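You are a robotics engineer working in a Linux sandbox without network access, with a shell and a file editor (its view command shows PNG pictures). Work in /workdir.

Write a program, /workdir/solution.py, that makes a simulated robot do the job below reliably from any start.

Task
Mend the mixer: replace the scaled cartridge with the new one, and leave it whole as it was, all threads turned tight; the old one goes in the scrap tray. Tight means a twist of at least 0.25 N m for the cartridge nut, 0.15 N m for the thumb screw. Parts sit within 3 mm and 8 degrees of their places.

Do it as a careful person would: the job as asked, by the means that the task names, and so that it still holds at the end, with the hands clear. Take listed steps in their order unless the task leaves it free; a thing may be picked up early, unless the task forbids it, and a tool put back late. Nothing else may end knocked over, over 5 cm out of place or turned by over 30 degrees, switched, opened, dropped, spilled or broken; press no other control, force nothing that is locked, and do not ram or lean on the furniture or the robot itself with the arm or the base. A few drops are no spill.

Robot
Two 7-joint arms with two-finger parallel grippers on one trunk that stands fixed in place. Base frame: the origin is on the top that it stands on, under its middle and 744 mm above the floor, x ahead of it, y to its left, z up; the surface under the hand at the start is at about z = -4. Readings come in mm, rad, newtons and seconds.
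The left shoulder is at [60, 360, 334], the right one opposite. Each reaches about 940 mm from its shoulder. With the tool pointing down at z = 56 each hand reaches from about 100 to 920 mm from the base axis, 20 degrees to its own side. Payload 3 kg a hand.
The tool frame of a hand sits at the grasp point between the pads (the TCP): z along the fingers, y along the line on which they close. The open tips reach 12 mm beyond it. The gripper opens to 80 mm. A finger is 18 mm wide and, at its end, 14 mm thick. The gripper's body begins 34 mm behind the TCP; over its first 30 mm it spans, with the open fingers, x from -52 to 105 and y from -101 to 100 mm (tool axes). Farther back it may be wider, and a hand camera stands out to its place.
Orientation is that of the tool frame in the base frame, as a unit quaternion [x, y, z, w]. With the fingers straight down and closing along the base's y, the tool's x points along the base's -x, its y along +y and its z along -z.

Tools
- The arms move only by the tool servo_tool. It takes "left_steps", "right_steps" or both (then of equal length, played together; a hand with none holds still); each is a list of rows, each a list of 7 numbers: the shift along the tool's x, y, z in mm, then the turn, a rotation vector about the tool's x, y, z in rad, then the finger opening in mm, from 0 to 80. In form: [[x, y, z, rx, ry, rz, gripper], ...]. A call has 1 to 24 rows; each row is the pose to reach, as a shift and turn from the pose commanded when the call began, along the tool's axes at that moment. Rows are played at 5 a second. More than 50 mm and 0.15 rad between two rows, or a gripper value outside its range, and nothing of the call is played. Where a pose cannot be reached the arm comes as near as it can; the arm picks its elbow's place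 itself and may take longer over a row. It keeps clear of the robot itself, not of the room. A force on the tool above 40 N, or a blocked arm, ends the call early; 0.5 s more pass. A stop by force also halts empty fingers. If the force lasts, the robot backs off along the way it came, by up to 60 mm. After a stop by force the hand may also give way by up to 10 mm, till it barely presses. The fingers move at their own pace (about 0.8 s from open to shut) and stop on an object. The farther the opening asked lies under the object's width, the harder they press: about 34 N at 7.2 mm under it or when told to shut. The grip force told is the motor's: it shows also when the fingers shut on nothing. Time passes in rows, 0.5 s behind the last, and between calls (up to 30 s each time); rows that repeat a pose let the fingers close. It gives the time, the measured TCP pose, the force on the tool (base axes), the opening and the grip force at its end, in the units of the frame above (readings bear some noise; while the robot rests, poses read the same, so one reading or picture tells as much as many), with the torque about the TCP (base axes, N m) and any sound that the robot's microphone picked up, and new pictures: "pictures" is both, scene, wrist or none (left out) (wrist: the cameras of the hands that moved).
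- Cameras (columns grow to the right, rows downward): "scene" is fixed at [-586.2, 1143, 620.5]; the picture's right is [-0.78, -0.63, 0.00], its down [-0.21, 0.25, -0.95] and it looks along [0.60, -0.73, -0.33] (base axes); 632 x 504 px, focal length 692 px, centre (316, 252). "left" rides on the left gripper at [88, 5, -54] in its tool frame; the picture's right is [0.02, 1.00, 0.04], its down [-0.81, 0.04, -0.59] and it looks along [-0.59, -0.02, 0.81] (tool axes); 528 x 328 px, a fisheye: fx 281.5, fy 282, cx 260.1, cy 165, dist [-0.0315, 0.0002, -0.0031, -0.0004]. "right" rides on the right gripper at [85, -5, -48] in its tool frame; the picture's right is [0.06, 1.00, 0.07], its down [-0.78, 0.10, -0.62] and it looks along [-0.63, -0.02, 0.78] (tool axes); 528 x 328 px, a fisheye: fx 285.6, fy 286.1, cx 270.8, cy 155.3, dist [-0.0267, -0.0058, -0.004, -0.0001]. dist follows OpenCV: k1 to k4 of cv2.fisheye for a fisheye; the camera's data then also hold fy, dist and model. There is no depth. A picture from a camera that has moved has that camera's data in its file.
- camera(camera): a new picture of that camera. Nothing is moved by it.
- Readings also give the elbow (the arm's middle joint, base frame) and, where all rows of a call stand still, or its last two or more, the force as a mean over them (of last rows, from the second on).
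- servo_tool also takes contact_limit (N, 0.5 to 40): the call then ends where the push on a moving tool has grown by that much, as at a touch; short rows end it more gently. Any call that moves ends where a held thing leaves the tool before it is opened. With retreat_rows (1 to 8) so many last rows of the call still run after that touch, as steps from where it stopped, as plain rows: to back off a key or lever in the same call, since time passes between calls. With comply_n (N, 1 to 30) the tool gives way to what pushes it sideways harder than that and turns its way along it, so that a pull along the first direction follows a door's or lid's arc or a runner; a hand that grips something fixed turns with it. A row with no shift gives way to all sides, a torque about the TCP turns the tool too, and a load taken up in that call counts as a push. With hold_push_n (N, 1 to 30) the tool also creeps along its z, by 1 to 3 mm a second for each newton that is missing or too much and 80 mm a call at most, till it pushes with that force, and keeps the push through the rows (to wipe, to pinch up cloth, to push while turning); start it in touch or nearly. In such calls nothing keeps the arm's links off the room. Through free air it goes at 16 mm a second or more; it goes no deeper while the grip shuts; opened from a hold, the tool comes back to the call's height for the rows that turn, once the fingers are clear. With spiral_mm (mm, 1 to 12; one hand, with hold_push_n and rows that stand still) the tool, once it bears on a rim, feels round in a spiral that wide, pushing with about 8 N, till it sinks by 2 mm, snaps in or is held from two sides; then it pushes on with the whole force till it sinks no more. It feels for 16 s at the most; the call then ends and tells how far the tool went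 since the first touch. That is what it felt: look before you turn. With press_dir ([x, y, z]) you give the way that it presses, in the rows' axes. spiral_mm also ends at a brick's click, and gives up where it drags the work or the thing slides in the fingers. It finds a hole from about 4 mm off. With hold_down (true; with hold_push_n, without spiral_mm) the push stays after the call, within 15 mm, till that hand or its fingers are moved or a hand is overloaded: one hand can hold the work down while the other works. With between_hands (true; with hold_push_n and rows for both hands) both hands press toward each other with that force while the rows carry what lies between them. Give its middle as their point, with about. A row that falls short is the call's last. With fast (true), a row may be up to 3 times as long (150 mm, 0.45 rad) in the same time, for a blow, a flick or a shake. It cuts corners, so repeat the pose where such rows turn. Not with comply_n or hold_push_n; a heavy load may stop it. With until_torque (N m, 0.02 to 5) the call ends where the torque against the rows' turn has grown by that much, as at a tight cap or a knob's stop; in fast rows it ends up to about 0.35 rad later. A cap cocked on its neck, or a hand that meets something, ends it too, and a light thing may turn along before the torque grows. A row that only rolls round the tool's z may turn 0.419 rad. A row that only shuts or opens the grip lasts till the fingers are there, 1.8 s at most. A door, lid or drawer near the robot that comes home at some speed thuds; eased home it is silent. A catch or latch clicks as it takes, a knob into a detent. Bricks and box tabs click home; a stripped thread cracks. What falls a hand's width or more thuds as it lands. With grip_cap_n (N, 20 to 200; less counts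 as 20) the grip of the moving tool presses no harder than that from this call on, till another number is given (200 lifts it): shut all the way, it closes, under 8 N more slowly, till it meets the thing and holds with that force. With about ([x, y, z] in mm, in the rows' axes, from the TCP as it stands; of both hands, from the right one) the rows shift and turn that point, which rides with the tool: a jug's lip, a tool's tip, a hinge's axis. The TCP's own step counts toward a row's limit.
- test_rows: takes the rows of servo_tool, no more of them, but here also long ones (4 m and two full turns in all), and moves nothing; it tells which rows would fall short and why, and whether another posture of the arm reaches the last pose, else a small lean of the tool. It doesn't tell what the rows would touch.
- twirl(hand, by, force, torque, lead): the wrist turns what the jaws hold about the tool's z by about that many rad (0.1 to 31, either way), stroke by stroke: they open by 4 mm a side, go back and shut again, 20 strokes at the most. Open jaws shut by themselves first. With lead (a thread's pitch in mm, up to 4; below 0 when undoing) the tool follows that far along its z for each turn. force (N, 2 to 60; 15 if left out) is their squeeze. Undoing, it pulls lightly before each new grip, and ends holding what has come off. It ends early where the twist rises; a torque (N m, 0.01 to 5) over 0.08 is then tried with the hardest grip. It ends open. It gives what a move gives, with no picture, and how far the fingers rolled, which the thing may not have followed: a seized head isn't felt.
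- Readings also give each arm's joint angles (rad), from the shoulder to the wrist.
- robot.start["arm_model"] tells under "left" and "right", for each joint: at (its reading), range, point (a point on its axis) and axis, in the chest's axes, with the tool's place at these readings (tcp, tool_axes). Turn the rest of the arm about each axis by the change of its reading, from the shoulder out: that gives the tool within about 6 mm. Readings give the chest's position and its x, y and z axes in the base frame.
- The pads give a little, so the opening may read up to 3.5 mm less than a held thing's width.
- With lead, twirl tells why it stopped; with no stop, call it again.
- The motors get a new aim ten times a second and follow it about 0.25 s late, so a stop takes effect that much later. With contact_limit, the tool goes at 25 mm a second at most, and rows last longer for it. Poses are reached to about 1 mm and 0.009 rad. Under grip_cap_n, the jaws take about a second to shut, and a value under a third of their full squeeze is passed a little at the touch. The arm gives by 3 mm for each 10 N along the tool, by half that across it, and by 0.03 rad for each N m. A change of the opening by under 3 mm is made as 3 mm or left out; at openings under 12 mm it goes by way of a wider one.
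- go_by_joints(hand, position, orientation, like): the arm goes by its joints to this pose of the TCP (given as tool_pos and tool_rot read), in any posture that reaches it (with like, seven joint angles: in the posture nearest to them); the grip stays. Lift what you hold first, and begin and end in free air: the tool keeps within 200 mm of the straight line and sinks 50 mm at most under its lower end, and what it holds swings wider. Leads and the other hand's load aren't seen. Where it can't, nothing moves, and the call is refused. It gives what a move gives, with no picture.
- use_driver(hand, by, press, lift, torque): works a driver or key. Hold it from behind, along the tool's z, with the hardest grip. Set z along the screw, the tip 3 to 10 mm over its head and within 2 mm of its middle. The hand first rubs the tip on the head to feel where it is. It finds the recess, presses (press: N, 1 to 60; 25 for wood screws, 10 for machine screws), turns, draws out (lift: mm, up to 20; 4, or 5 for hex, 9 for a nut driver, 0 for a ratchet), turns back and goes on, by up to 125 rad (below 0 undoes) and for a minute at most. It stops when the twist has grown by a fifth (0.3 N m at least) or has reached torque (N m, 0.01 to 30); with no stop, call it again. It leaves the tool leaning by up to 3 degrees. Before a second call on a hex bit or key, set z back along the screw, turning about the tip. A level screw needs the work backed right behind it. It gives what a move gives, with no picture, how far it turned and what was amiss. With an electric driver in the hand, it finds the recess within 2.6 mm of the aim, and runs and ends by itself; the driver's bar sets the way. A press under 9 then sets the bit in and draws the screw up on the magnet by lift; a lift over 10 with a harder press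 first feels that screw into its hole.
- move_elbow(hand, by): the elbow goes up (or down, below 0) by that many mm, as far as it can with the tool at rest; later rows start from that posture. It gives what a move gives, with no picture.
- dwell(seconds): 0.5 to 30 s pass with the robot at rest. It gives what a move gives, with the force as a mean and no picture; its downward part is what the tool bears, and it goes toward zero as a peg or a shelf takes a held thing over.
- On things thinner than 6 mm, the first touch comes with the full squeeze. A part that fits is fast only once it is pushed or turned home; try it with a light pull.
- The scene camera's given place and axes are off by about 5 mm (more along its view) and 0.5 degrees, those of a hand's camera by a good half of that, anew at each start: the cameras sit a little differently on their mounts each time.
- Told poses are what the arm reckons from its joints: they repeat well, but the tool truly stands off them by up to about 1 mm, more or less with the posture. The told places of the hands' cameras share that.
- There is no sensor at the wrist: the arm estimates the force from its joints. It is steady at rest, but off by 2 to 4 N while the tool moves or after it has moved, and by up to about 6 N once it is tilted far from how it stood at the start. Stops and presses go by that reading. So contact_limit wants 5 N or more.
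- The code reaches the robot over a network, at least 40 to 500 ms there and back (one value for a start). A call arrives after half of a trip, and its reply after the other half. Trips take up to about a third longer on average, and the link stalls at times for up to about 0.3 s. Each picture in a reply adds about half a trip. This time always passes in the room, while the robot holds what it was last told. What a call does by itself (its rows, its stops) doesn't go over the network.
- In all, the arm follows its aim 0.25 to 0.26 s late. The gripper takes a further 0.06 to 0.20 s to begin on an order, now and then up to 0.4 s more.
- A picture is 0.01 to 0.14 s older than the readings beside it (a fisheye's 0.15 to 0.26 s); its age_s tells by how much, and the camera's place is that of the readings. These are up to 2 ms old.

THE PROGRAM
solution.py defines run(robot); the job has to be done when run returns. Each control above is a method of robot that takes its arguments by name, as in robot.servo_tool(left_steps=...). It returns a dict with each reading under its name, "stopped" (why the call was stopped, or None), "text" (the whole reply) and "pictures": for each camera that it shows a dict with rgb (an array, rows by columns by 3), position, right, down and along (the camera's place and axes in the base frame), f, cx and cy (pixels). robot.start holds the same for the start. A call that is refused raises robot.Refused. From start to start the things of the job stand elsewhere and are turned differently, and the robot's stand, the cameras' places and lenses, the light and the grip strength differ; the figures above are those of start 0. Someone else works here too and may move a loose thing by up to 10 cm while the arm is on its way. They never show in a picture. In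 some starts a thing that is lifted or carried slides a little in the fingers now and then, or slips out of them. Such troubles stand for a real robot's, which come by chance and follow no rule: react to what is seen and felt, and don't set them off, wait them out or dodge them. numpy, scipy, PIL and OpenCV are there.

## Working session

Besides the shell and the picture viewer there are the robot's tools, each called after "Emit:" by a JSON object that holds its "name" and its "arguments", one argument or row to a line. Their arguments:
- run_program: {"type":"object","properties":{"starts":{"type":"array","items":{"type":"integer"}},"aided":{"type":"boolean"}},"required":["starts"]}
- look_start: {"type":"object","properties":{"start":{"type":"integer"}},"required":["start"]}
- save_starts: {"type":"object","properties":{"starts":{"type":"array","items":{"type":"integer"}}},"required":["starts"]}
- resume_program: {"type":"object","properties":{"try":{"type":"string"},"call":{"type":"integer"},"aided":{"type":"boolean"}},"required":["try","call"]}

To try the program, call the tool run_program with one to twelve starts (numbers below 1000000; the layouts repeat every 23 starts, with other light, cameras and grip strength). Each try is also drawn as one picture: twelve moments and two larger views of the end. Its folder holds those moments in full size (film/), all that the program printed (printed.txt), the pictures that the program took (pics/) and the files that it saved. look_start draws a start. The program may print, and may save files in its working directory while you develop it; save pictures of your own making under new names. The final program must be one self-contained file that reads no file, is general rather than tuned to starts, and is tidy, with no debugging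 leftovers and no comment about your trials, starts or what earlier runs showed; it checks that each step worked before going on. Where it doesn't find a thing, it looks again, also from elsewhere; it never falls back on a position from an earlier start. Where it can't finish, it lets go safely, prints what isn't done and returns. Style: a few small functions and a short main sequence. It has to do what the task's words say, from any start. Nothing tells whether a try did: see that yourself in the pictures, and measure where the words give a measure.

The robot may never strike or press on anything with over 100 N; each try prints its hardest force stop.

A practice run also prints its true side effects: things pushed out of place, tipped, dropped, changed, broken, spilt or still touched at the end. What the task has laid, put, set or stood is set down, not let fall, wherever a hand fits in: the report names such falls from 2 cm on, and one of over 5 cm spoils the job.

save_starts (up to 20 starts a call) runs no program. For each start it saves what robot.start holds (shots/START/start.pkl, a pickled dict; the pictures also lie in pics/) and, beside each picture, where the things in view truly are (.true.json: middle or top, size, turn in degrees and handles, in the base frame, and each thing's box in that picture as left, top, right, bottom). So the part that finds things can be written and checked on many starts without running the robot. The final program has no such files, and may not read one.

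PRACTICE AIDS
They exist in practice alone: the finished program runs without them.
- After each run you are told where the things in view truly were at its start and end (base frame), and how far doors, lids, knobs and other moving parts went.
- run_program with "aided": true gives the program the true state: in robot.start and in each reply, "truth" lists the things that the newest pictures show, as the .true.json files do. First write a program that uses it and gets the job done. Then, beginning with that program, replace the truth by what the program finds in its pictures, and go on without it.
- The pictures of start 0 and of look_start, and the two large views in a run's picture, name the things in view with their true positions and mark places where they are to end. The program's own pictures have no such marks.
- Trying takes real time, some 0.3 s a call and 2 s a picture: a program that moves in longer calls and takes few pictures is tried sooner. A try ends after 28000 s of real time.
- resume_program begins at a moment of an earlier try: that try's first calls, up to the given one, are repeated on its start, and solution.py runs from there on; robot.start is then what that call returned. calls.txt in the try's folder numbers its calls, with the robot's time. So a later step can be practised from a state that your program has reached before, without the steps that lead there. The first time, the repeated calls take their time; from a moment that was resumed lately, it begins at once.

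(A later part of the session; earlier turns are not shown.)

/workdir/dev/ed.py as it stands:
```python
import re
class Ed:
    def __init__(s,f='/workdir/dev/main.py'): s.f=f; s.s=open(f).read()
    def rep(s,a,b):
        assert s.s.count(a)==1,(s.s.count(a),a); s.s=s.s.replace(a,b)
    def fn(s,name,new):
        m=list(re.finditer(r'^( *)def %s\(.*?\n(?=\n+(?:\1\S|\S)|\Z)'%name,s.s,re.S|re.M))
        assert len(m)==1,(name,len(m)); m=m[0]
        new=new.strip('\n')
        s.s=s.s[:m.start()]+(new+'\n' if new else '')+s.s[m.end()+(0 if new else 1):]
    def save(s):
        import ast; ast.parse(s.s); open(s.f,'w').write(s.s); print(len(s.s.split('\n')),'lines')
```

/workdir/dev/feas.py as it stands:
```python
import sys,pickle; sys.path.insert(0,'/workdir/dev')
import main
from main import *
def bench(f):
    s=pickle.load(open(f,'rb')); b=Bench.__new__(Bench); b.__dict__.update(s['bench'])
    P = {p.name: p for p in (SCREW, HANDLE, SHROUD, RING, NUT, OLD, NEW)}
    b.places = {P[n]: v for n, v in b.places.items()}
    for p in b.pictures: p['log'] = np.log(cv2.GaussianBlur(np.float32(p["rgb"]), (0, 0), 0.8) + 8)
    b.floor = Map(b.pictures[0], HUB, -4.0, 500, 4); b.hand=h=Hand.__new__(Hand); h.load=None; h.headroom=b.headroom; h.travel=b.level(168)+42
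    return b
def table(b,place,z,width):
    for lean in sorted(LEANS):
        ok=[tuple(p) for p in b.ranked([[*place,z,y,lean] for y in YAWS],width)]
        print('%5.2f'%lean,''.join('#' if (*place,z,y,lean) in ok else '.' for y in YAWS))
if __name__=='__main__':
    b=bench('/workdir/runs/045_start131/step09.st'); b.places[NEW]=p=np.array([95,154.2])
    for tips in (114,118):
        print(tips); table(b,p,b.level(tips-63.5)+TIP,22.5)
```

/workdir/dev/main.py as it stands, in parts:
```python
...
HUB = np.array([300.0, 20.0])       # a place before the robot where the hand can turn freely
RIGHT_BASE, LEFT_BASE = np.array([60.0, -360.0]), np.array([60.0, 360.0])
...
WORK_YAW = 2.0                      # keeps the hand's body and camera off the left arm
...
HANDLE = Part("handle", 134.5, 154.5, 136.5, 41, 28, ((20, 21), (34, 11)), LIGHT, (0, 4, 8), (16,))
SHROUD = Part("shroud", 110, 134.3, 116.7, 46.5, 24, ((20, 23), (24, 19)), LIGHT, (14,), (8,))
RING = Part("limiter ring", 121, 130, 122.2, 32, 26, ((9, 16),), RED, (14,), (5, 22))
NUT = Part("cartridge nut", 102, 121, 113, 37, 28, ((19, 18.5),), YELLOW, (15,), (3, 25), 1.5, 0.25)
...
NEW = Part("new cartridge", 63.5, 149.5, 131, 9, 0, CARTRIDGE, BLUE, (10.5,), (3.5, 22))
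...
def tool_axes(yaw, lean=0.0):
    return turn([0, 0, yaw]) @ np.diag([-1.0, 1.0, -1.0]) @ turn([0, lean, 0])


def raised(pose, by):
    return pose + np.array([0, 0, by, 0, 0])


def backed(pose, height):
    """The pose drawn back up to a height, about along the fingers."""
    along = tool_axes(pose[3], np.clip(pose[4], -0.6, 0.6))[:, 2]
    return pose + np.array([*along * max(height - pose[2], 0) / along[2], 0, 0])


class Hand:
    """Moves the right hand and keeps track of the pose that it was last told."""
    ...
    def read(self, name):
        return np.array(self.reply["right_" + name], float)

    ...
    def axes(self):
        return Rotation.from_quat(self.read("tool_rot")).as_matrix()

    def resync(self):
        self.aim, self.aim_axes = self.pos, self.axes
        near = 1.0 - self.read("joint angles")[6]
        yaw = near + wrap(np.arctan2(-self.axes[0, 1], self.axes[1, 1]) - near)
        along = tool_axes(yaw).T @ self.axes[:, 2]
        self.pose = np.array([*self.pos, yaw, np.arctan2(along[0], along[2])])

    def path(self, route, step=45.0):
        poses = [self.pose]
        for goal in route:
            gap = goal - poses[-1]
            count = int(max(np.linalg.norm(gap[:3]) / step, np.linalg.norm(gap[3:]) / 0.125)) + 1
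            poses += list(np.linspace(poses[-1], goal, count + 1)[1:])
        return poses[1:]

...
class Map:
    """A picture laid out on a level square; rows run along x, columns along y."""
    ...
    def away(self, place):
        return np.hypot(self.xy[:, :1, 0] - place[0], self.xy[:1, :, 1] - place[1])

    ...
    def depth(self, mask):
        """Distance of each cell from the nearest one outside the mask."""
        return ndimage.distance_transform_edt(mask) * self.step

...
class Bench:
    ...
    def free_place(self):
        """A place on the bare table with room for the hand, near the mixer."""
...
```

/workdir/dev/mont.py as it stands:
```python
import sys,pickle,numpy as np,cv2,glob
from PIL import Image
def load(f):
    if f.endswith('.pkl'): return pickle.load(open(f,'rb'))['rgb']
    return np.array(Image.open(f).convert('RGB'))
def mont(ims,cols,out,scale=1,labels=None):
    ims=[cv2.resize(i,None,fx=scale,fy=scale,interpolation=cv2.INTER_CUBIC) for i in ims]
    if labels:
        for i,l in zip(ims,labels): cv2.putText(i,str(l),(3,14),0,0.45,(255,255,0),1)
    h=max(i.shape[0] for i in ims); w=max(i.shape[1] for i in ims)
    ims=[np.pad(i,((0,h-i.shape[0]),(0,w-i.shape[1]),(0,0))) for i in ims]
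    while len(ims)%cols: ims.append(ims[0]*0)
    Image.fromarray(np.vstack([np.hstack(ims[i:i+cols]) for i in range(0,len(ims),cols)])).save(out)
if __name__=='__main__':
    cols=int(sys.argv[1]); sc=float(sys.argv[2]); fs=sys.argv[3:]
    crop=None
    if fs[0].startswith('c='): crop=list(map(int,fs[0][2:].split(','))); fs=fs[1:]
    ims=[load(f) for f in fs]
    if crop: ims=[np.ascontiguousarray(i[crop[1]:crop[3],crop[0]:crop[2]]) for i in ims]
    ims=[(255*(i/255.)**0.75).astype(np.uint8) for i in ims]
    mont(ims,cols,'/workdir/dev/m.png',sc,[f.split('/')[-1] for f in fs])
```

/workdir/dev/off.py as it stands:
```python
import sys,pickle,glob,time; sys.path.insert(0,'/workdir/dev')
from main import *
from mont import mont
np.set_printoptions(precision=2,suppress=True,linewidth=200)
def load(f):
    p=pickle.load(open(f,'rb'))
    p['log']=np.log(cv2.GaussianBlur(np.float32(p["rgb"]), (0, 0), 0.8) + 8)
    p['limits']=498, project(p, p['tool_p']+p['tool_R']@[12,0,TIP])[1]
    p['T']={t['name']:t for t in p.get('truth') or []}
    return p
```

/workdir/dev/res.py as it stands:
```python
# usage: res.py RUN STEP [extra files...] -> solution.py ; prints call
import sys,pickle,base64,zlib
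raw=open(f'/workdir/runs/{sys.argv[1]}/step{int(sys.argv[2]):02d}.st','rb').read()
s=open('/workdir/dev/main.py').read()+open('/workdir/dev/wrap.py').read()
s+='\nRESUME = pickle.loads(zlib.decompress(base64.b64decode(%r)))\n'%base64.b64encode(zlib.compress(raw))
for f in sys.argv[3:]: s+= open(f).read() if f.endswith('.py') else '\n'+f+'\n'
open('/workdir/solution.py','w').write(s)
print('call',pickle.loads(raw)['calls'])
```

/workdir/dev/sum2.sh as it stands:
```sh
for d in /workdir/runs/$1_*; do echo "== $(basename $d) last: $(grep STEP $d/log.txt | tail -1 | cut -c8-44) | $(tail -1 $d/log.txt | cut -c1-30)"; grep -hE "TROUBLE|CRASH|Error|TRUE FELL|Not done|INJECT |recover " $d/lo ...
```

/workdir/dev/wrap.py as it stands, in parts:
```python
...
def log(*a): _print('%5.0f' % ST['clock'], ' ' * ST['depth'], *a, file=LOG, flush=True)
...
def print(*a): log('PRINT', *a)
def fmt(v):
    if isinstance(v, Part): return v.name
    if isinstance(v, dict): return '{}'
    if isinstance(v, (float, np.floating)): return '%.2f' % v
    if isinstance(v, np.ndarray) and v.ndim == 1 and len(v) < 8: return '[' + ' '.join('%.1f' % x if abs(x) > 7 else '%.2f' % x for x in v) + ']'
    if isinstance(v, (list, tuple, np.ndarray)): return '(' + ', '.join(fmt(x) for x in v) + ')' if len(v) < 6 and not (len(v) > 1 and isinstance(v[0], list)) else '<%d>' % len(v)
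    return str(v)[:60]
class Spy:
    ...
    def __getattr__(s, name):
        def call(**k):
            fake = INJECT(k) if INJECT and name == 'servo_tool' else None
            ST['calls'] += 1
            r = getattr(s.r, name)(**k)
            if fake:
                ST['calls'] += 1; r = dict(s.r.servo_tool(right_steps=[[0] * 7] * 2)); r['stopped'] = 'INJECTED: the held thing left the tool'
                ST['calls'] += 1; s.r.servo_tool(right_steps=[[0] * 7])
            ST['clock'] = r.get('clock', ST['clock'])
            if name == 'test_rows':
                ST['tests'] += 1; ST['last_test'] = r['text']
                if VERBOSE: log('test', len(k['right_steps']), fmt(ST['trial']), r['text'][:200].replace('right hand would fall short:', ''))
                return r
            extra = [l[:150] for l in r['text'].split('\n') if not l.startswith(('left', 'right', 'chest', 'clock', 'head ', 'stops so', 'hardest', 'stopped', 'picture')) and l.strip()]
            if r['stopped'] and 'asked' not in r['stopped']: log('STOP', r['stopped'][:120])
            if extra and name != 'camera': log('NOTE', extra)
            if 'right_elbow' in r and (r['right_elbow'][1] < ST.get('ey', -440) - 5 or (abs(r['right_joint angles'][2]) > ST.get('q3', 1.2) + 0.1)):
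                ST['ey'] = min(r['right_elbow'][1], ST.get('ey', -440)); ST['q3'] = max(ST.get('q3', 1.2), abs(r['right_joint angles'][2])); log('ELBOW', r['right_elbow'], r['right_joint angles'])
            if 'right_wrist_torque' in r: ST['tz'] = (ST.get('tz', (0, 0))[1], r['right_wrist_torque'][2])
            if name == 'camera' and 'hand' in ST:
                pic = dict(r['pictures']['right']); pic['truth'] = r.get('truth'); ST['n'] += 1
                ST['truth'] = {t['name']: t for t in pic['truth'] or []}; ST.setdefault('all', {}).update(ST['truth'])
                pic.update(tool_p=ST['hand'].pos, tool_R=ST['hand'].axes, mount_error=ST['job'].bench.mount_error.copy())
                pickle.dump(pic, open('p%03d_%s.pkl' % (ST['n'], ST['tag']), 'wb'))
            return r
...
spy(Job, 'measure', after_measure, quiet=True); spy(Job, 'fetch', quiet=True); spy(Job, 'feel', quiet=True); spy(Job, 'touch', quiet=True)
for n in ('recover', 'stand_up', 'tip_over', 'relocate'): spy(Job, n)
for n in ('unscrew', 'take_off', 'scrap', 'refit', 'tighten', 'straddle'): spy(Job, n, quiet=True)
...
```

View /workdir/runs/056_start219/film.png

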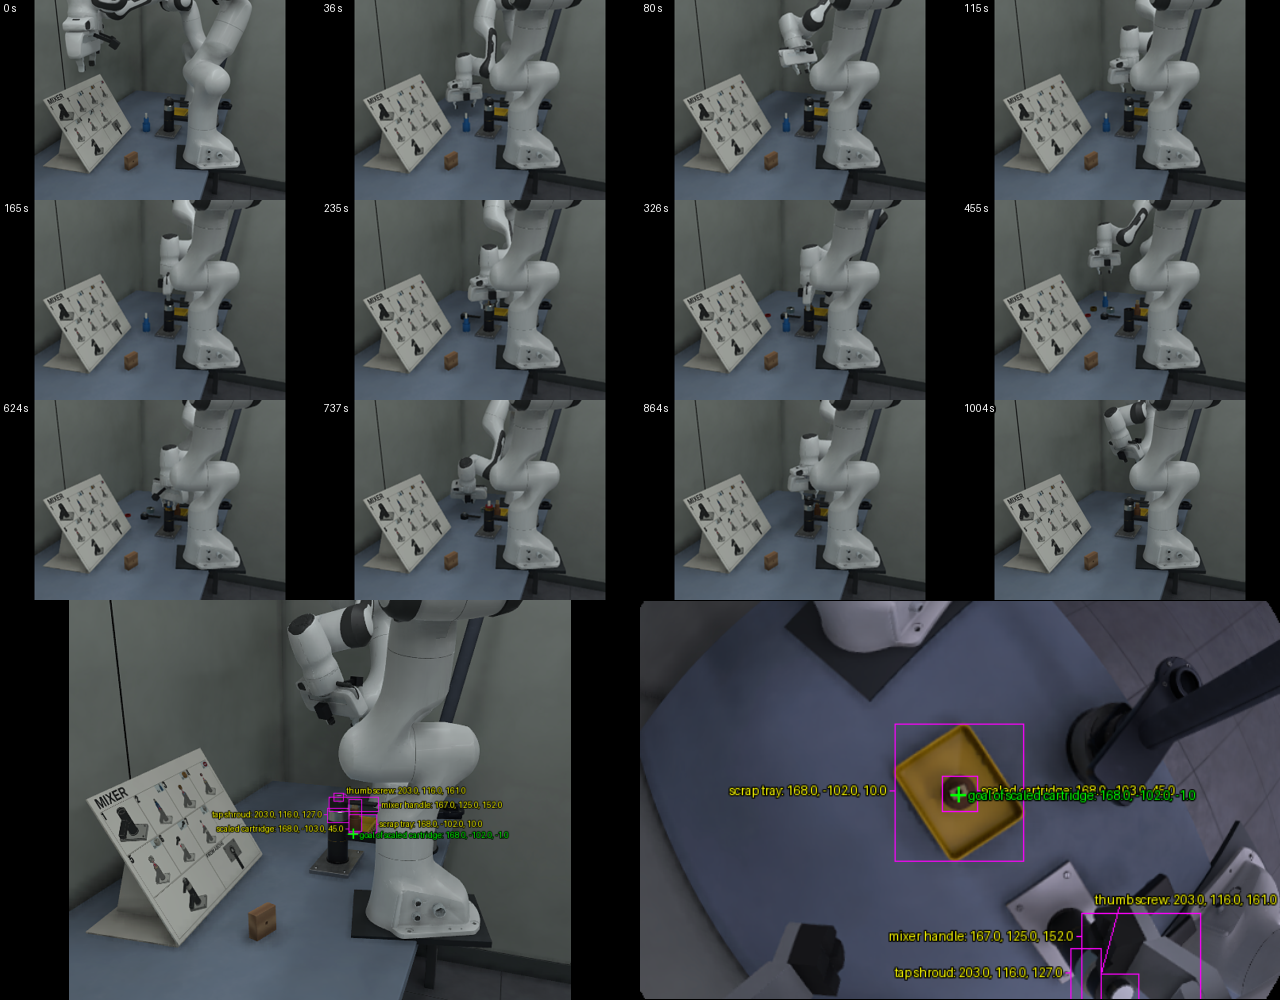

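```bash
cd /workdir && grep -H -E "leant" runs/*/log.txt | sed 's/runs.//; s/.log.txt://; s/  */ /g' | cut -c1-140 | awk '{if(c[$1]++<2)print}' | tail -20; grep -h NOTE runs/05[256]*/log.txt | sed 's/[0-9.]\+/N/g; s/^ *N *//' | cut -c1-130 | sort | uniq -c | sort -rn | head; cat dev/arm.py | head -40; cat > /tmp/c.py <<'E'
import sys; sys.path.insert(0,'/workdir/dev')
from off import *
ims=[];lab=[];seen={}
for d in sorted(glob.glob('/workdir/runs/0[45]*'),reverse=True):
    L=int(d.split('start')[1])%23
    fs=sorted(glob.glob(d+'/p*_scaled.pkl'))[:1]+sorted(glob.glob(d+'/p00[1-4]_screw.pkl'))
    if L in seen or len(fs)<5: continue
    acc=0;w=0
    for f in fs:
        p=load(f); p['limits']=(527,p['limits'][1]+30)
        v=Map(p,np.array([250.,-350]),-4,450,4.5); ww=v.shown[...,None]*1.0
        acc=acc+np.exp(v.colour)*ww; w=w+ww
    im=np.ascontiguousarray((255*(np.clip(acc/np.maximum(w,1e-6),0,255)/255)**.7).astype(np.uint8)[::-1,::-1])
    for y in (-500,-600,-700): cv2.line(im,(int((100-y)/4.5),120),(int((100-y)/4.5),165),(255,0,0),1)
    cv2.circle(im,(int((100+360)/4.5),int((700-60)/4.5)),3,(0,255,0))
    seen[L]=im
for L in sorted(seen): ims.append(seen[L]); lab.append(L)
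mont(ims,8,'/workdir/dev/m.png',1,lab)
E
python /tmp/c.py
```

```text
019_start143 482 NOTE ['the right upper arm leant on something, up to 49 N']
055_start242 513 NOTE ['the right forearm leant on something, up to 15 N']
056_start219 452 NOTE ['the right forearm leant on something, up to 37 N']
056_start219 453 NOTE ['the right forearm leant on something, up to 17 N']
     28 NOTE ['heard: pop']
      8 NOTE ['the right forearm leant on something, up to N N']
      1 NOTE ['heard: snap']
import re

import cv2
import numpy as np
from scipy.optimize import least_squares
from scipy.spatial.transform import Rotation as Rot

UP = np.array([0.0, 0.0, 1.0])
TIP = 12.0


class Trouble(Exception):
    """A step did not work."""


class Lost(Trouble):
    """The part is not in the fingers."""


def wrap(angle, period=2 * np.pi):
    return (angle + period / 2) % period - period / 2


def turn(vector):
    return Rot.from_rotvec(vector).as_matrix()


def tool_axes(yaw, lean=0.0):
    return turn(yaw * UP) @ np.diag([-1.0, 1.0, -1.0]) @ turn([0.0, lean, 0.0])


class Hand:
    def __init__(self, robot):
        self.robot, self.reply = robot, robot.start
        self.grip = 0.0 if self.read("finger_force") > 5 else min(80.0, float(self.read("opening")))
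        self.resync()

    def read(self, name):
        return np.array(self.reply["right_" + name], float)
```

View /workdir/dev/m.png

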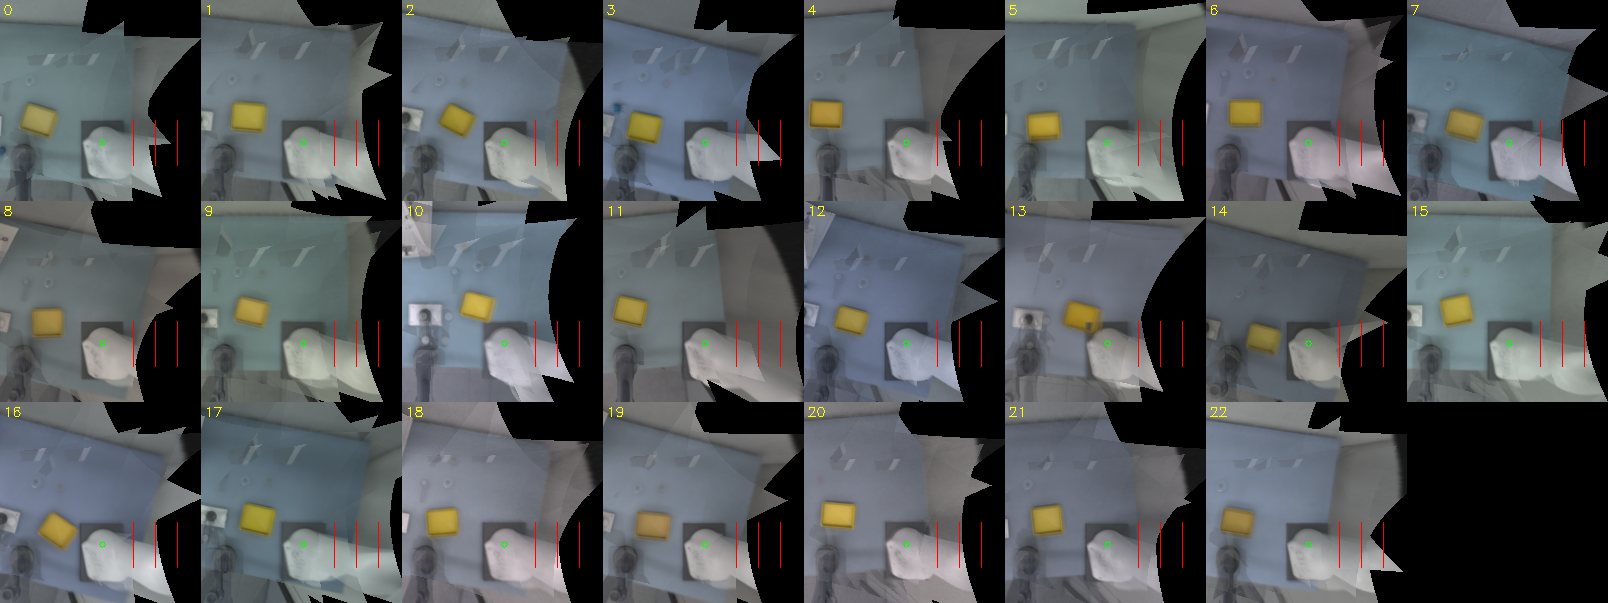

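```bash
cd /workdir && cat > dev/x7.py <<'E'

def J(h, tag): log('J', tag, fmt(h.pose), '| %5.2f %5.2f %5.2f %5.2f %5.2f %5.2f %5.2f' % tuple(h.read('joint angles')), np.int32(h.read('elbow')))
_move = Hand.move
def move(self, *route, step=45.0, **limits):
    if limits or step < 45: _move(self, *route, step=step, **limits); return J(self, 'slow')
    poses = self.path(route, step); J(self, 'from')
    for k in range(0, len(poses), 4): _move(self, *poses[k:k + 4]); J(self, '    ')
Hand.move = move
def tell(*a): pass
E
python dev/res.py 056_start219 8 dev/x7.py LAST=8
```

```text
call 222
```

Emit:
{"name": "resume_program", "arguments": {
  "try": "056_start219",
  "call": 222,
  "aided": true
}}

```text
start 219: the program ran to its end; ended at 412 s after 45 calls; force stops 0; side effects: none; picture: runs/057_start219/film.png
truly, at the start (base frame, mm): new cartridge middle [315.0, 112.0, 41.0], turned -82.0 degrees; mixer handle middle [168.0, 124.0, 152.0], turned -104.0 degrees; tap shroud middle [203.0, 116.0, 126.0], turned -104.0 degrees; thumb screw middle [203.0, 116.0, 161.0], turned -104.0 degrees; scrap top [168.0, -102.0, -1.0], turned -105.0 degrees; screw rest middle [326.0, 451.0, 22.0], turned -122.0 degrees; leaflet middle [531.0, 282.0, 132.0], turned -100.0 degrees
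truly, at the end (base frame, mm): new cartridge middle [315.0, 112.0, 41.0], turned -82.0 degrees; limiter ring middle [448.0, -79.0, 0.0], turned -103.0 degrees; mixer handle middle [314.0, -46.0, 6.0], turned -104.0 degrees; cartridge nut middle [432.0, -175.0, 6.0], turned -7.0 degrees; tap shroud middle [328.0, -160.0, 8.0], turned -104.0 degrees; thumb screw middle [349.0, -55.0, 16.0], turned -20.0 degrees; scaled cartridge middle [168.0, -103.0, 45.0], turned -24.0 degrees; scrap top [168.0, -102.0, -1.0], turned -105.0 degrees; scrap tray middle [168.0, -102.0, 10.0], turned -105.0 degrees
```

```bash
cd /workdir && cat runs/057*/log.txt | sed 's/^ *//; s/  J/J/' | cut -c1-130
```

```text
0  STEP 8 scrap scaled cartridge call 223
356     ELBOW [178.0, -268.0, 624.0] [-2.304, -0.227, 2.819, 2.66, 0.265, 0.276, -1.731]
356   J from [431.6 -175.8 69.2 2.00 0.00] | -2.30 -0.23  2.82  2.66  0.27  0.28 -1.73 [ 178 -268  624]
358   J      [431.6 -175.8 217.4 2.00 0.00] | -1.99  0.28  2.43  2.63 -0.27  0.74 -1.34 [  98 -407  655]
359   J      [368.7 -147.5 244.4 1.67 0.14] | -1.89  0.44  2.52  2.67 -0.45  0.96 -0.70 [  83 -444  649]
361     ELBOW [106.1, -452.0, 644.0] [-1.592, 0.496, 2.519, 2.574, -0.353, 1.325, -0.056]
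361   J      [284.7 -109.8 280.3 1.24 0.32] | -1.59  0.50  2.52  2.57 -0.35  1.32 -0.06 [ 106 -452  644]
362   J      [200.8 -72.1 316.2 0.80 0.50] | -1.35  0.48  2.46  2.46 -0.10  1.53  0.46 [ 130 -437  643]
364   J      [200.8 -72.1 316.2 0.80 0.50] | -1.35  0.48  2.46  2.46 -0.09  1.53  0.46 [ 131 -435  644]
365   find_tray -> [168.0 -103.0] 
368    J from [200.8 -72.1 316.2 0.80 0.50] | -1.46  0.45  2.55  2.46 -0.05  1.53  0.41 [ 114 -429  648]
369    J      [204.1 -51.4 303.9 1.00 0.37] | -1.29  0.48  2.46  2.48 -0.20  1.42  0.34 [ 135 -432  643]
371    J      [210.7 -10.0 279.2 1.40 0.10] | -1.23  0.50  2.43  2.58 -0.38  1.10  0.07 [ 143 -433  641]
372    J      [217.2 31.3 254.5 1.80 -0.16] | -1.12  0.50  2.24  2.66 -0.44  0.72 -0.31 [ 164 -426  636]
374    J      [223.8 72.7 229.8 2.20 -0.42] | -0.74  0.57  1.79  2.62 -0.36  0.50 -0.86 [ 230 -406  609]
375    J      [214.9 104.6 190.9 2.40 -0.56] | -0.43  0.70  1.47  2.53 -0.35  0.45 -1.11 [ 285 -373  570]
376    J      [202.8 115.7 164.4 2.40 -0.56] | -0.28  0.70  1.34  2.52 -0.36  0.36 -1.10 [ 292 -344  564]
379   J slow [202.8 115.7 129.4 2.40 -0.56] | -0.17  0.73  1.20  2.51 -0.40  0.29 -1.12 [ 301 -324  549]
380   J from [202.8 115.7 129.4 2.40 -0.56] | -0.17  0.73  1.20  2.51 -0.40  0.29 -1.11 [ 302 -322  550]
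382   J      [202.8 115.7 143.4 2.40 -0.56] | -0.22  0.72  1.26  2.52 -0.39  0.33 -1.11 [ 298 -332  555]
383   J      [197.0 79.3 193.1 2.40 -0.56] | -0.54  0.70  1.56  2.63 -0.36  0.43 -1.10 [ 277 -393  575]
384   J      [185.4 6.36 103.5 2.40 -0.56] | -0.47  0.67  1.26  2.82 -0.48  0.16 -1.20 [ 287 -388  567]
386   J      [179.6 -30.1 103.5 2.87 -0.56] | -0.62  0.78  1.35  2.77 -0.55  0.57 -1.57 [ 298 -430  545]
388   J      [173.8 -66.5 103.5 3.33 -0.56] | -0.64  0.84  1.40  2.72 -0.62  0.89 -1.89 [ 304 -441  534]
389   J      [168.0 -103.0 103.5 3.80 -0.56] | -0.62  0.85  1.45  2.71 -0.72  1.12 -2.19 [ 304 -435  535]
390   J      [168.0 -103.0 76.5 3.80 -0.56] | -0.53  0.84  1.33  2.70 -0.78  1.06 -2.17 [ 316 -416  529]
392   J slow [167.7 -102.8 64.3 3.80 -0.55] | -0.49  0.85  1.27  2.69 -0.80  1.03 -2.16 [ 321 -410  523]
394   J slow [167.8 -102.8 64.2 3.80 -0.56] | -0.49  0.85  1.27  2.69 -0.80  1.03 -2.17 [ 321 -410  523]
394    lower -> 2.72 
397  J slow [167.8 -102.8 114.2 3.80 -0.56] | -0.66  0.84  1.50  2.72 -0.69  1.15 -2.19 [ 301 -441  538]
399   J from [167.8 -102.8 114.2 3.80 -0.56] | -0.71  0.21  1.72  2.76  0.00  0.93 -2.74 [ 154 -332  645]
400   J      [218.3 -63.5 217.4 3.80 -0.56] | -0.96  0.38  1.95  2.52 -0.12  1.29 -2.63 [ 173 -389  639]
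402     ELBOW [165.1, -463.1, 626.0] [-1.253, 0.569, 2.189, 2.683, -0.175, 1.089, -2.155]
402   J      [216.1 -64.3 232.6 3.34 -0.39] | -1.25  0.57  2.19  2.68 -0.17  1.09 -2.15 [ 165 -463  626]
403     ELBOW [127.8, -499.9, 620.9] [-1.473, 0.663, 2.421, 2.806, -0.239, 0.935, -1.653]
403   J      [213.9 -65.2 247.8 2.88 -0.23] | -1.47  0.66  2.42  2.81 -0.24  0.94 -1.65 [ 127 -499  620]
405     ELBOW [119.0, -515.2, 615.8] [-1.499, 0.723, 2.531, 2.831, -0.408, 0.953, -1.014]
405   J      [211.6 -66.1 263.0 2.42 -0.07] | -1.50  0.72  2.53  2.83 -0.41  0.95 -1.01 [ 119 -515  615]
406   J      [209.4 -67.0 278.2 1.95 0.09] | -1.36  0.72  2.50  2.75 -0.51  1.14 -0.41 [ 140 -505  615]
408   J      [207.2 -67.8 293.4 1.49 0.26] | -1.27  0.63  2.47  2.61 -0.42  1.34  0.01 [ 147 -472  627]
409   J      [204.9 -68.7 308.6 1.03 0.42] | -1.31  0.51  2.46  2.49 -0.21  1.48  0.31 [ 135 -441  641]
410   J      [203.8 -69.1 316.2 0.80 0.50] | -1.32  0.47  2.42  2.44 -0.10  1.54  0.46 [ 134 -433  643]
412   find_tray -> [168.0 -103.0] 
412  END
```

```bash
cd /workdir && python - <<'E'
import pickle
s=pickle.load(open('/workdir/shots/0/start.pkl','rb'))
m=s['arm_model']['right']
for k,v in m.items():
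    if k=='joints':
        for j in v: print(j)
    else: print(k,v)
E
cat > dev/x7.py <<'E'

def J(h, tag): log('J', tag, fmt(h.pose), '| %5.2f %5.2f %5.2f %5.2f %5.2f %5.2f %5.2f' % tuple(h.read('joint angles')), np.int32(h.read('elbow')))
_move = Hand.move
def move(self, *route, step=45.0, **limits):
    if limits or step < 45 or len(route) < 2: return _move(self, *route, step=step, **limits)
    J(self, 'from'); _move(self, *route); J(self, '  to')
Hand.move = move
def tell(*a): pass
E
cat dev/main.py dev/wrap.py dev/x7.py > solution.py; echo "LAST=7" >> solution.py
```

```text
at [0.6257, 0.11502, 0.09355, 1.68738, -0.01047, 1.33971, 0.7203]
range [[-2.86234, 2.86234], [-1.72788, 1.72788], [-2.86234, 2.86234], [0.10472, 3.03687], [-2.86234, 2.86234], [-0.57596, 3.12414], [-3.64774, 2.07694]]
point [[60.0, -360.0, 0.0], [60.0, -360.0, 0.0], [89.4, -338.8, 313.9], [151.0, -284.7, 304.5], [446.6, -26.2, 296.9], [446.6, -26.2, 296.9], [512.7, 32.0, 189.9]]
axis [[0.0, 0.0, 1.0], [-0.5856, 0.8106, 0.0], [0.0931, 0.0672, 0.9934], [-0.6582, 0.7527, 0.0107], [0.7312, 0.6426, -0.229], [-0.6601, 0.7512, 0.0006], [-0.0005, 0.0004, -1.0]]
slides [False, False, False, False, False, False, False]
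tcp [512.6, 32.0, 89.9]
tool_axes [[-1.0, -0.0007, 0.0005], [-0.0007, 1.0, 0.0004], [-0.0005, 0.0004, -1.0]]
```

Emit:
{"name": "run_program", "arguments": {
  "starts": [219],
  "aided": true
}}

```text
start 219: the program ran to its end; ended at 351 s after 222 calls; force stops 0; side effects: none; picture: runs/058_start219/film.png
truly, at the start (base frame, mm): new cartridge middle [315.0, 112.0, 41.0], turned -82.0 degrees; mixer handle middle [168.0, 124.0, 152.0], turned -104.0 degrees; tap shroud middle [203.0, 116.0, 126.0], turned -104.0 degrees; thumb screw middle [203.0, 116.0, 161.0], turned -104.0 degrees; scrap top [168.0, -102.0, -1.0], turned -105.0 degrees; screw rest middle [326.0, 451.0, 22.0], turned -122.0 degrees; leaflet middle [531.0, 282.0, 132.0], turned -100.0 degrees
truly, at the end (base frame, mm): new cartridge middle [315.0, 112.0, 41.0], turned -82.0 degrees; limiter ring middle [448.0, -80.0, 0.0], turned -103.0 degrees; mixer handle middle [313.0, -47.0, 6.0], turned -104.0 degrees; cartridge nut middle [432.0, -176.0, 6.0], turned -7.0 degrees; tap shroud middle [329.0, -160.0, 8.0], turned -103.0 degrees; thumb screw middle [349.0, -56.0, 16.0], turned -21.0 degrees; scaled cartridge middle [203.0, 116.0, 110.0], turned -104.0 degrees; scrap top [168.0, -102.0, -1.0], turned -105.0 degrees; scrap tray middle [168.0, -102.0, 10.0], turned -105.0 degrees
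```

```bash
cd /workdir && grep -E " J |STEP" runs/058*/log.txt | sed 's/^ *//; s/  *J/ J/' | cut -c1-130
```

```text
8  STEP 1 measure thumb screw call 5
8 J from [582.4 11.5 367.4 0.00 0.00] |  0.55  0.27  0.08  1.63 -0.02  1.25  0.63 [ 194 -268  617]
15 J   to [354.3 188.5 386.2 2.80 0.50] |  0.76  0.21  0.50  1.73 -0.63  1.30 -1.35 [ 132 -237  628]
16 J from [354.3 188.5 386.2 2.80 0.50] |  0.76  0.21  0.50  1.73 -0.63  1.30 -1.35 [ 131 -236  628]
20 J   to [402.1 49.3 386.2 1.57 0.50] |  0.67  0.20  0.35  1.66 -0.32  1.73 -0.52 [ 151 -252  628]
21 J from [402.1 49.3 386.2 1.57 0.50] |  0.67  0.20  0.35  1.66 -0.32  1.73 -0.52 [ 151 -252  628]
26 J   to [249.3 -32.1 386.2 0.00 0.50] |  0.56 -0.37  0.26  2.29  0.44  1.59  0.70 [  14 -364  657]
26 J from [249.3 -32.1 386.2 0.00 0.50] |  0.56 -0.37  0.26  2.29  0.44  1.59  0.70 [  14 -362  656]
29 J   to [249.3 167.9 386.2 0.00 0.50] |  0.67  0.15  0.44  1.76  0.38  1.48  1.03 [ 134 -256  635]
30 J from [249.3 167.9 386.2 0.00 0.50] |  0.67  0.15  0.44  1.76  0.38  1.48  1.03 [ 134 -256  635]
37 J   to [348.0 -56.0 28.0 2.00 0.00] |  0.69  0.36  0.08  2.62 -0.16  0.17 -1.07 [ 199 -234  601]
45 J from [347.3 -56.5 27.7 2.00 -0.00] |  0.69  0.36  0.08  2.62 -0.17  0.16 -1.06 [ 201 -234  600]
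53 J   to [234.4 78.9 280.2 -0.80 0.50] |  0.56 -0.22  0.50  2.48  0.79  0.88  1.33 [  39 -325  658]
55 J from [234.4 78.9 280.2 -0.80 0.50] |  0.56 -0.22  0.50  2.48  0.79  0.88  1.33 [  39 -325  658]
62 J   to [202.3 117.6 201.0 2.00 0.00] |  0.66  0.07  0.62  2.38 -0.06  0.71 -0.67 [  99 -269  645]
69 J from [202.0 117.8 207.4 2.00 0.00] |  0.66  0.04  0.62  2.38 -0.04  0.73 -0.68 [  94 -272  647]
76 J   to [235.2 80.8 291.6 -0.80 0.50] |  0.56 -0.24  0.49  2.46  0.79  0.91  1.34 [  36 -329  658]
80 J from [235.2 80.8 291.6 -0.80 0.50] |  0.56 -0.24  0.49  2.46  0.79  0.91  1.34 [  36 -329  658]
87 J   to [202.3 117.6 211.7 2.00 0.00] |  0.65  0.03  0.63  2.38 -0.03  0.74 -0.69 [  92 -274  647]
110  STEP 2 unscrew thumb screw call 69
112 J from [202.8 115.8 176.7 2.00 0.00] |  0.64  0.12  0.63  2.40 -0.12  0.65 -0.64 [ 113 -259  640]
114 J   to [202.8 115.7 214.7 2.00 0.00] |  0.63  0.02  0.65  2.38 -0.02  0.75 -0.71 [  89 -277  647]
207  STEP 3 take_off handle call 135
209 J from [202.8 115.7 179.6 2.00 0.00] |  0.60  0.11  0.68  2.40 -0.12  0.66 -0.63 [ 113 -261  641]
211 J   to [202.8 115.7 188.4 2.41 0.00] |  0.57  0.09  0.71  2.40 -0.10  0.68 -1.05 [ 108 -266  642]
216 J from [202.8 115.7 153.4 2.41 0.00] |  0.59  0.19  0.67  2.41 -0.21  0.60 -0.97 [ 133 -248  633]
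220 J   to [348.0 -56.0 24.8 2.41 0.00] |  0.47  0.39  0.24  2.60 -0.51  0.19 -1.22 [ 223 -255  596]
226  STEP 4 take_off shroud call 146
227 J from [348.0 -56.0 58.4 2.41 0.00] |  0.37  0.28  0.36  2.63 -0.40  0.27 -1.30 [ 200 -274  616]
230 J   to [202.8 115.7 167.3 2.00 0.00] |  0.41  0.17  0.86  2.40 -0.22  0.64 -0.56 [ 134 -260  636]
234 J from [202.8 115.7 132.3 2.00 0.00] |  0.47  0.28  0.78  2.40 -0.36  0.57 -0.46 [ 162 -243  621]
239 J   to [328.0 -160.0 29.9 2.00 0.00] |  0.20  0.28  0.23  2.81 -0.85  0.08 -0.73 [ 219 -308  615]
245  STEP 5 take_off limiter ring call 156
247 J from [328.5 -160.1 64.4 2.00 -0.00] | -0.09  0.13  0.60  2.89 -0.47  0.16 -1.03 [ 173 -322  638]
251 J   to [202.8 115.7 173.2 2.00 0.00] | -0.60 -0.33  1.90  2.38  0.49  0.71 -1.07 [  -1 -223  623]
255 J from [202.8 115.7 138.2 2.00 0.00] | -0.74 -0.41  2.06  2.38  0.62  0.66 -1.15 [ -10 -198  608]
259 J   to [448.0 -80.0 24.0 2.00 0.00] | -1.66 -0.65  2.42  2.35  1.01  0.49 -2.08 [ 135 -126  548]
265  STEP 6 unscrew cartridge nut call 166
268 J from [448.0 -79.7 58.6 2.00 0.00] | -2.04 -0.40  2.73  2.43  0.43  0.38 -1.69 [ 177 -204  595]
272 J   to [202.8 115.7 166.4 2.00 0.00] | -1.22 -0.15  2.50  2.40  0.16  0.63 -0.84 [  66 -238  637]
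332  STEP 7 take_off cartridge nut call 211
334 J from [202.8 115.7 132.3 2.00 0.00] | -1.21 -0.25  2.52  2.40  0.27  0.56 -0.91 [  55 -209  623]
336 J   to [202.8 115.7 168.8 2.00 0.00] | -1.16 -0.15  2.44  2.40  0.16  0.64 -0.83 [  65 -239  637]
340 J from [202.8 115.7 133.8 2.00 0.00] | -1.18 -0.25  2.48  2.40  0.29  0.56 -0.92 [  53 -210  624]
346 J   to [432.0 -176.0 34.4 2.00 0.00] | -1.95 -0.43  2.58  2.58  0.85  0.30 -2.15 [ 173 -196  593]
```

```bash
cd /workdir/dev && python - <<'E'
from ed import Ed
e=Ed()
e.rep('''    return pose + np.array([*along * max(height - pose[2], 0) / along[2], 0, 0])
''','''    return pose + np.array([*along * max(height - pose[2], 0) / along[2], 0, 0])


def wrist_from(place, pose):
    return np.linalg.norm(pose[:2] - 220 * tool_axes(*pose[3:])[:2, 2] - place)


def swing(robot, hand, place, z, yaw, joints):
    """Take a hand, fingers down, to a pose in the posture that is nearest to the joint angles."""
    return robot.go_by_joints(hand=hand, position=[*place.tolist(), z], like=np.array(joints).tolist(),
                              orientation=Rotation.from_matrix(tool_axes(yaw)).as_quat().tolist())
''')
e.rep('''                    path = self.path([*route, raised(pose, over)])
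''','''                    path = self.path([*route, raised(pose, over)])
                    stretch = [wrist_from(RIGHT_BASE, step) for step in path]
                    if min(stretch) < min(STRETCH, stretch[0], stretch[-1]) - 40:
                        continue
''')
e.rep('''        if abs(self.read("joint angles")[2]) > 0.6 and not self.held:
            self.reply = self.robot.move_elbow(hand="right", by=200)
''','''        if abs(self.read("joint angles")[2]) > 0.9 and not self.held:
            self.unwind()
''')
e.rep('''    def approach(self,''','''    def unwind(self):
        """Bring the shoulder back to its plain posture, in which the elbow stays off the wall."""
        self.move(backed(self.pose, self.travel - 22))
        self.reply = swing(self.robot, "right", HUB, 330, WORK_YAW, [1, -0.2, 0, 2.3, 0, 1, 1 - WORK_YAW])
        self.resync()

    def approach(self,''')
e.rep('''            wrist = np.linalg.norm(pose[:2] - 250 * axes[:2, 2] - HUB)
            strain = 0.1 * abs(pose[3] - WORK_YAW) + abs(pose[4]) + (wrist + pose[2]) / 300
''','''            reach = wrist_from(HUB, pose) + 6 * max(STRETCH - wrist_from(RIGHT_BASE, pose), 0)
            strain = 0.1 * abs(pose[3] - WORK_YAW) + abs(pose[4]) + (reach + pose[2]) / 300
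''')
e.rep('''YAWS = np''','''STRETCH = 380.0                     # with the wrist nearer to its base than this, the elbow swings out
YAWS = np''')
e.rep("(RIGHT_BASE, 240)","(RIGHT_BASE, STRETCH - 80)")
e.rep("(np.linalg.norm(tray - RIGHT_BASE) - 340) / 110","(np.linalg.norm(tray - RIGHT_BASE) - STRETCH) / 170")
e.save()
E
cat > /tmp/d.py <<'E'
import sys,glob; sys.path.insert(0,'/workdir/dev')
from feas import *
seen={}
for f in sorted(glob.glob('/workdir/runs/0[45]*/step02.st'),reverse=True):
    L=int(f.split('start')[1].split('/')[0])%23
    if L not in seen: seen[L]=f
for L,f in sorted(seen.items()):
    try: b=bench(f)
    except Exception as e: print(L,f,e); continue
    s=''
    for p in (HANDLE,SHROUD,RING,NUT,NEW):
        b.hand.load=p; q=b.places[p]=b.free_place(); c=np.int32((q-b.floor.xy[0,0])/4)
        s+=' (%3d %4d r%3d d%3d)'%(*q,np.linalg.norm(q-RIGHT_BASE),b.floor.depth(b.bare|(b.floor.away(b.tray) < 130))[tuple(c)])
    print('%2d'%L,s)
E
python /tmp/d.py
cat > x7.py <<'E'

def J(h, tag): log('J', tag, fmt(h.pose), '| %5.2f %5.2f %5.2f %5.2f %5.2f %5.2f %5.2f' % tuple(h.read('joint angles')), np.int32(h.read('elbow')))
_move = Hand.move
def move(self, *route, step=45.0, **limits):
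    if limits or step < 45 or len(route) < 2: return _move(self, *route, step=step, **limits)
    poses = self.path(route, step); J(self, 'from')
    for k in range(0, len(poses), 4): _move(self, *poses[k:k + 4])
    J(self, '  to')
Hand.move = move
def tell(*a): pass
E
sed -i "s/^for n in ('recover', 'stand_up'/spy(Hand, 'unwind')\nfor n in ('recover', 'stand_up'/; s/ST.get('ey', -440)/ST.get('ey', -400)/g" wrap.py
sed -i 's/TROUBLE|CRASH/leant|TROUBLE|CRASH/' sum2.sh
cd .. && python dev/res.py 056_start219 8 dev/x7.py LAST=9
```

```text
826 lines
 0  (328   72 r508 d140) (332  -32 r426 d197) (428   92 r582 d140) (432   -4 r514 d160) (368 -128 r385 d217)
 1  (356   56 r510 d141) (336  -44 r419 d160) (436   -4 r517 d176) (372 -140 r381 d226) (460  -96 r479 d144)
 2  (368   28 r495 d140) (332  -68 r399 d140) (436  -48 r488 d173) (388 -156 r386 d186) (476   40 r577 d124)
 3  (380   24 r499 d140) (352  -76 r407 d140) (396 -172 r385 d149) (452  -48 r501 d126) (484   48 r588 d117)
 4  (348  144 r580 d140) (360   40 r500 d185) (452  152 r644 d141) (348  -64 r412 d249) (464   56 r579 d152)
 5  (324   40 r479 d141) (308  -64 r386 d198) (428   44 r546 d142) (412  -52 r467 d180) (376 -148 r380 d220)
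 6  (356   12 r475 d140) (364  -92 r405 d217) (452  -24 r516 d141) (468 -120 r473 d148) (404 -196 r381 d196)
 7  (352    8 r469 d141) (336  -96 r381 d168) (456    8 r540 d140) (444  -92 r468 d146) (400 -184 r382 d167)
 8  (332  -16 r438 d141) (352 -116 r380 d221) (432  -36 r493 d142) (408 -200 r383 d139) (444 -120 r452 d136)
 9  (368   32 r498 d140) (372  -68 r427 d178) (468   24 r560 d142) (392 -168 r383 d239) (476  -72 r505 d157)
10  (372 -136 r384 d141) (420 -228 r383 d176) (332  124 r555 d116) (384  520 r937 d140) (504 -168 r483 d114)
11  (344  112 r550 d140) (376   16 r491 d212) (444  140 r630 d142) (364  -88 r407 d256) (476   48 r582 d144)
12  (348  -56 r418 d141) (448  -80 r478 d144) (388 -168 r380 d205) (432 -256 r386 d142) (492 -176 r469 d103)
13  (364  -28 r450 d140) (364 -128 r382 d157) (460    0 r538 d146) (464  -96 r482 d164) (416 -216 r384 d200)
14  (320   44 r480 d140) (280  -48 r381 d142) (384  -36 r458 d183) (436   44 r551 d140) (364 -132 r380 d178)
15  (388   44 r520 d142) (368  -56 r432 d160) (468  -20 r531 d171) (384 -160 r380 d232) (476 -120 r480 d160)
16  (368   36 r501 d140) (332  -64 r401 d140) (436  -44 r491 d164) (472   52 r582 d140) (384 -156 r382 d186)
17  (372    0 r476 d140) (340  -96 r384 d140) (440  -76 r474 d186) (412 -168 r400 d189) (428 -264 r380 d152)
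18  (328   -4 r445 d139) (344 -104 r382 d217) (424  -36 r487 d140) (440 -140 r439 d139) (420 -236 r380 d140)
19  (352   36 r492 d141) (308  -56 r392 d150) (412  -44 r473 d182) (376 -132 r389 d195) (412 -220 r378 d136)
20  (344  136 r571 d140) (396  224 r673 d141) (348   32 r486 d177) (432   84 r579 d182) (368  -64 r427 d252)
21  (328   96 r528 d140) (324   -4 r443 d174) (428  100 r589 d141) (428    4 r517 d172) (344 -104 r382 d244)
22  (364  120 r568 d139) (316   28 r464 d144) (428  204 r673 d140) (420   32 r532 d186) (472  116 r629 d146)
call 222
```

Emit:
{"name": "resume_program", "arguments": {
  "try": "056_start219",
  "call": 222,
  "aided": true
}}

```text
start 219: the program ran to its end; ended at 517 s after 115 calls; force stops 0; side effects: none; picture: runs/059_start219/film.png
truly, at the start (base frame, mm): new cartridge middle [315.0, 112.0, 41.0], turned -82.0 degrees; mixer handle middle [168.0, 124.0, 152.0], turned -104.0 degrees; tap shroud middle [203.0, 116.0, 126.0], turned -104.0 degrees; thumb screw middle [203.0, 116.0, 161.0], turned -104.0 degrees; scrap top [168.0, -102.0, -1.0], turned -105.0 degrees; screw rest middle [326.0, 451.0, 22.0], turned -122.0 degrees; leaflet middle [531.0, 282.0, 132.0], turned -100.0 degrees
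truly, at the end (base frame, mm): new cartridge middle [203.0, 116.0, 110.0], turned 76.0 degrees; limiter ring middle [448.0, -79.0, 0.0], turned -103.0 degrees; mixer handle middle [314.0, -46.0, 6.0], turned -104.0 degrees; cartridge nut middle [432.0, -175.0, 6.0], turned -7.0 degrees; tap shroud middle [328.0, -160.0, 8.0], turned -104.0 degrees; thumb screw middle [349.0, -55.0, 16.0], turned -20.0 degrees; scaled cartridge middle [169.0, -102.0, 45.0], turned -24.0 degrees; scrap top [168.0, -102.0, -1.0], turned -105.0 degrees; scrap tray middle [168.0, -102.0, 10.0], turned -105.0 degrees; leaflet middle [531.0, 282.0, 132.0], turned -100.0 degrees; screw rest middle [326.0, 451.0, 22.0], turned -122.0 degrees
```

```bash
cd /workdir && cat runs/059*/log.txt | sed 's/^ *//; s/  *J/ J/' | cut -c1-130
```

```text
0  STEP 8 scrap scaled cartridge call 223
0     unwind 
360 J from [299.8 20.0 329.8 2.00 -0.00] |  1.01 -0.29 -0.01  2.40 -0.00  1.04 -0.99 [  54 -369  660]
365 J   to [200.8 -72.1 316.2 0.80 0.50] |  0.86 -0.37  0.16  2.46  0.16  1.55  0.16 [  24 -380  657]
367   find_tray -> [168.0 -103.0] 
368 J from [200.8 -72.1 316.2 0.80 0.50] |  0.86 -0.37  0.16  2.46  0.16  1.55  0.16 [  25 -381  658]
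377 J   to [202.8 115.7 164.4 2.40 -0.60] |  1.40  0.12 -0.22  2.45  1.10  0.66 -2.14 [  97 -247  638]
381 J from [202.8 115.7 129.4 2.40 -0.60] |  1.39  0.21 -0.19  2.42  1.20  0.64 -2.24 [ 102 -220  626]
391 J   to [168.0 -103.0 76.5 3.80 -0.60] |  1.25  0.13 -0.18  2.72  0.33  0.89 -3.01 [ 112 -251  637]
394    lower -> 3.42 
398 J from [168.1 -102.4 114.9 3.80 -0.60] |  1.23 -0.01 -0.18  2.73  0.26  0.99 -2.95 [  99 -292  650]
413 J   to [203.8 -69.1 316.2 0.80 0.50] |  1.01 -0.35  0.03  2.44  0.12  1.54  0.20 [  41 -386  658]
414   find_tray -> [168.0 -103.0] 
414  STEP 9 refit new cartridge call 267
414    find new cartridge, [309.0 114.5], 87.43
414 J from [203.8 -69.1 316.2 0.80 0.50] |  1.01 -0.35  0.03  2.45  0.12  1.54  0.20 [  41 -386  658]
423 J   to [259.7 113.7 263.7 3.20 0.50] |  1.12 -0.06  0.15  2.39 -0.70  0.76 -1.42 [  76 -299  653]
424      -> ([315.1 112.8], {}) 
424      TRUE [315.0, 112.0, 41.0] yaw -82.0 tilt 0 err [0.12 0.75]
424    bar_angle -> 1.71 
426 J from [259.7 113.7 263.7 3.20 0.50] |  1.12 -0.06  0.15  2.39 -0.70  0.76 -1.42 [  76 -299  653]
436 J   to [315.1 112.8 96.5 0.80 -0.35] |  1.09  0.36 -0.10  2.41 -0.75  0.05  0.94 [ 155 -198  601]
440 J from [315.1 112.8 61.5 0.80 -0.35] |  1.21  0.47 -0.24  2.37 -0.81 -0.04  1.04 [ 153 -165  579]
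446      ELBOW [223.0, -420.9, 610.9] [-0.794, 0.4, 1.103, 2.749, -1.084, 0.054, 0.026]
448      ELBOW [240.0, -528.0, 549.1] [-1.075, 0.749, 1.267, 2.697, -1.03, 0.422, -0.686]
449      ELBOW [238.0, -569.3, 512.2] [-1.162, 0.916, 1.344, 2.615, -0.955, 0.756, -1.272]
451      ELBOW [246.1, -577.0, 491.0] [-1.147, 0.995, 1.358, 2.522, -0.955, 1.023, -1.758]
456 J   to [432.0 -276.0 76.5 4.40 -0.35] | -1.15  1.00  1.37  2.52 -1.36  1.36 -3.15 [ 246 -578  490]
459     lower -> 0.42 
462     ELBOW [228.2, -578.2, 510.1] [-1.218, 0.96, 1.489, 2.538, -1.271, 1.386, -3.192]
462    find new cartridge, [432.0 -276.0], 87.43
462      unwind 
463       ELBOW [219.1, -568.1, 529.0] [-1.236, 0.944, 1.716, 2.461, -1.082, 1.525, -3.231]
468 J from [300.1 20.0 329.7 2.00 0.00] |  1.02 -0.29 -0.01  2.39 -0.01  1.04 -0.99 [  55 -369  659]
472 J   to [413.4 -230.3 143.7 2.00 0.50] |  0.60 -0.07 -0.12  2.72 -0.84  0.71 -0.81 [ 114 -335  655]
474      -> ([432.5 -275.8], {}) 
474      TRUE [432.0, -276.0, 41.0] yaw 125.0 tilt 0 err [0.50 0.25]
474    bar_angle -> 2.18 
476 J from [413.4 -230.3 143.7 2.00 0.50] |  0.60 -0.07 -0.12  2.72 -0.84  0.71 -0.81 [ 114 -335  655]
480 J   to [432.5 -275.8 114.7 2.18 0.00] |  0.84 -0.01 -0.62  2.78 -0.02  0.37 -1.94 [ 137 -344  651]
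484 J from [432.5 -275.8 79.7 2.18 0.00] |  0.81  0.14 -0.52  2.77  0.26  0.26 -2.15 [ 168 -306  637]
493 J   to [202.8 115.7 203.2 1.33 0.00] |  1.22  0.04  0.06  2.39 -0.00  0.72 -0.05 [  88 -269  646]
503   lower -> 0.17 
504 J from [203.3 116.5 147.7 1.32 -0.01] |  1.21  0.16  0.07  2.41 -0.02  0.57 -0.03 [ 100 -235  633]
509 J   to [202.8 115.7 197.3 2.00 0.00] |  1.16  0.05  0.12  2.39 -0.01  0.70 -0.72 [  90 -266  645]
516    lower -> 1.00 
517   feel -> 1.00 
517  END
```

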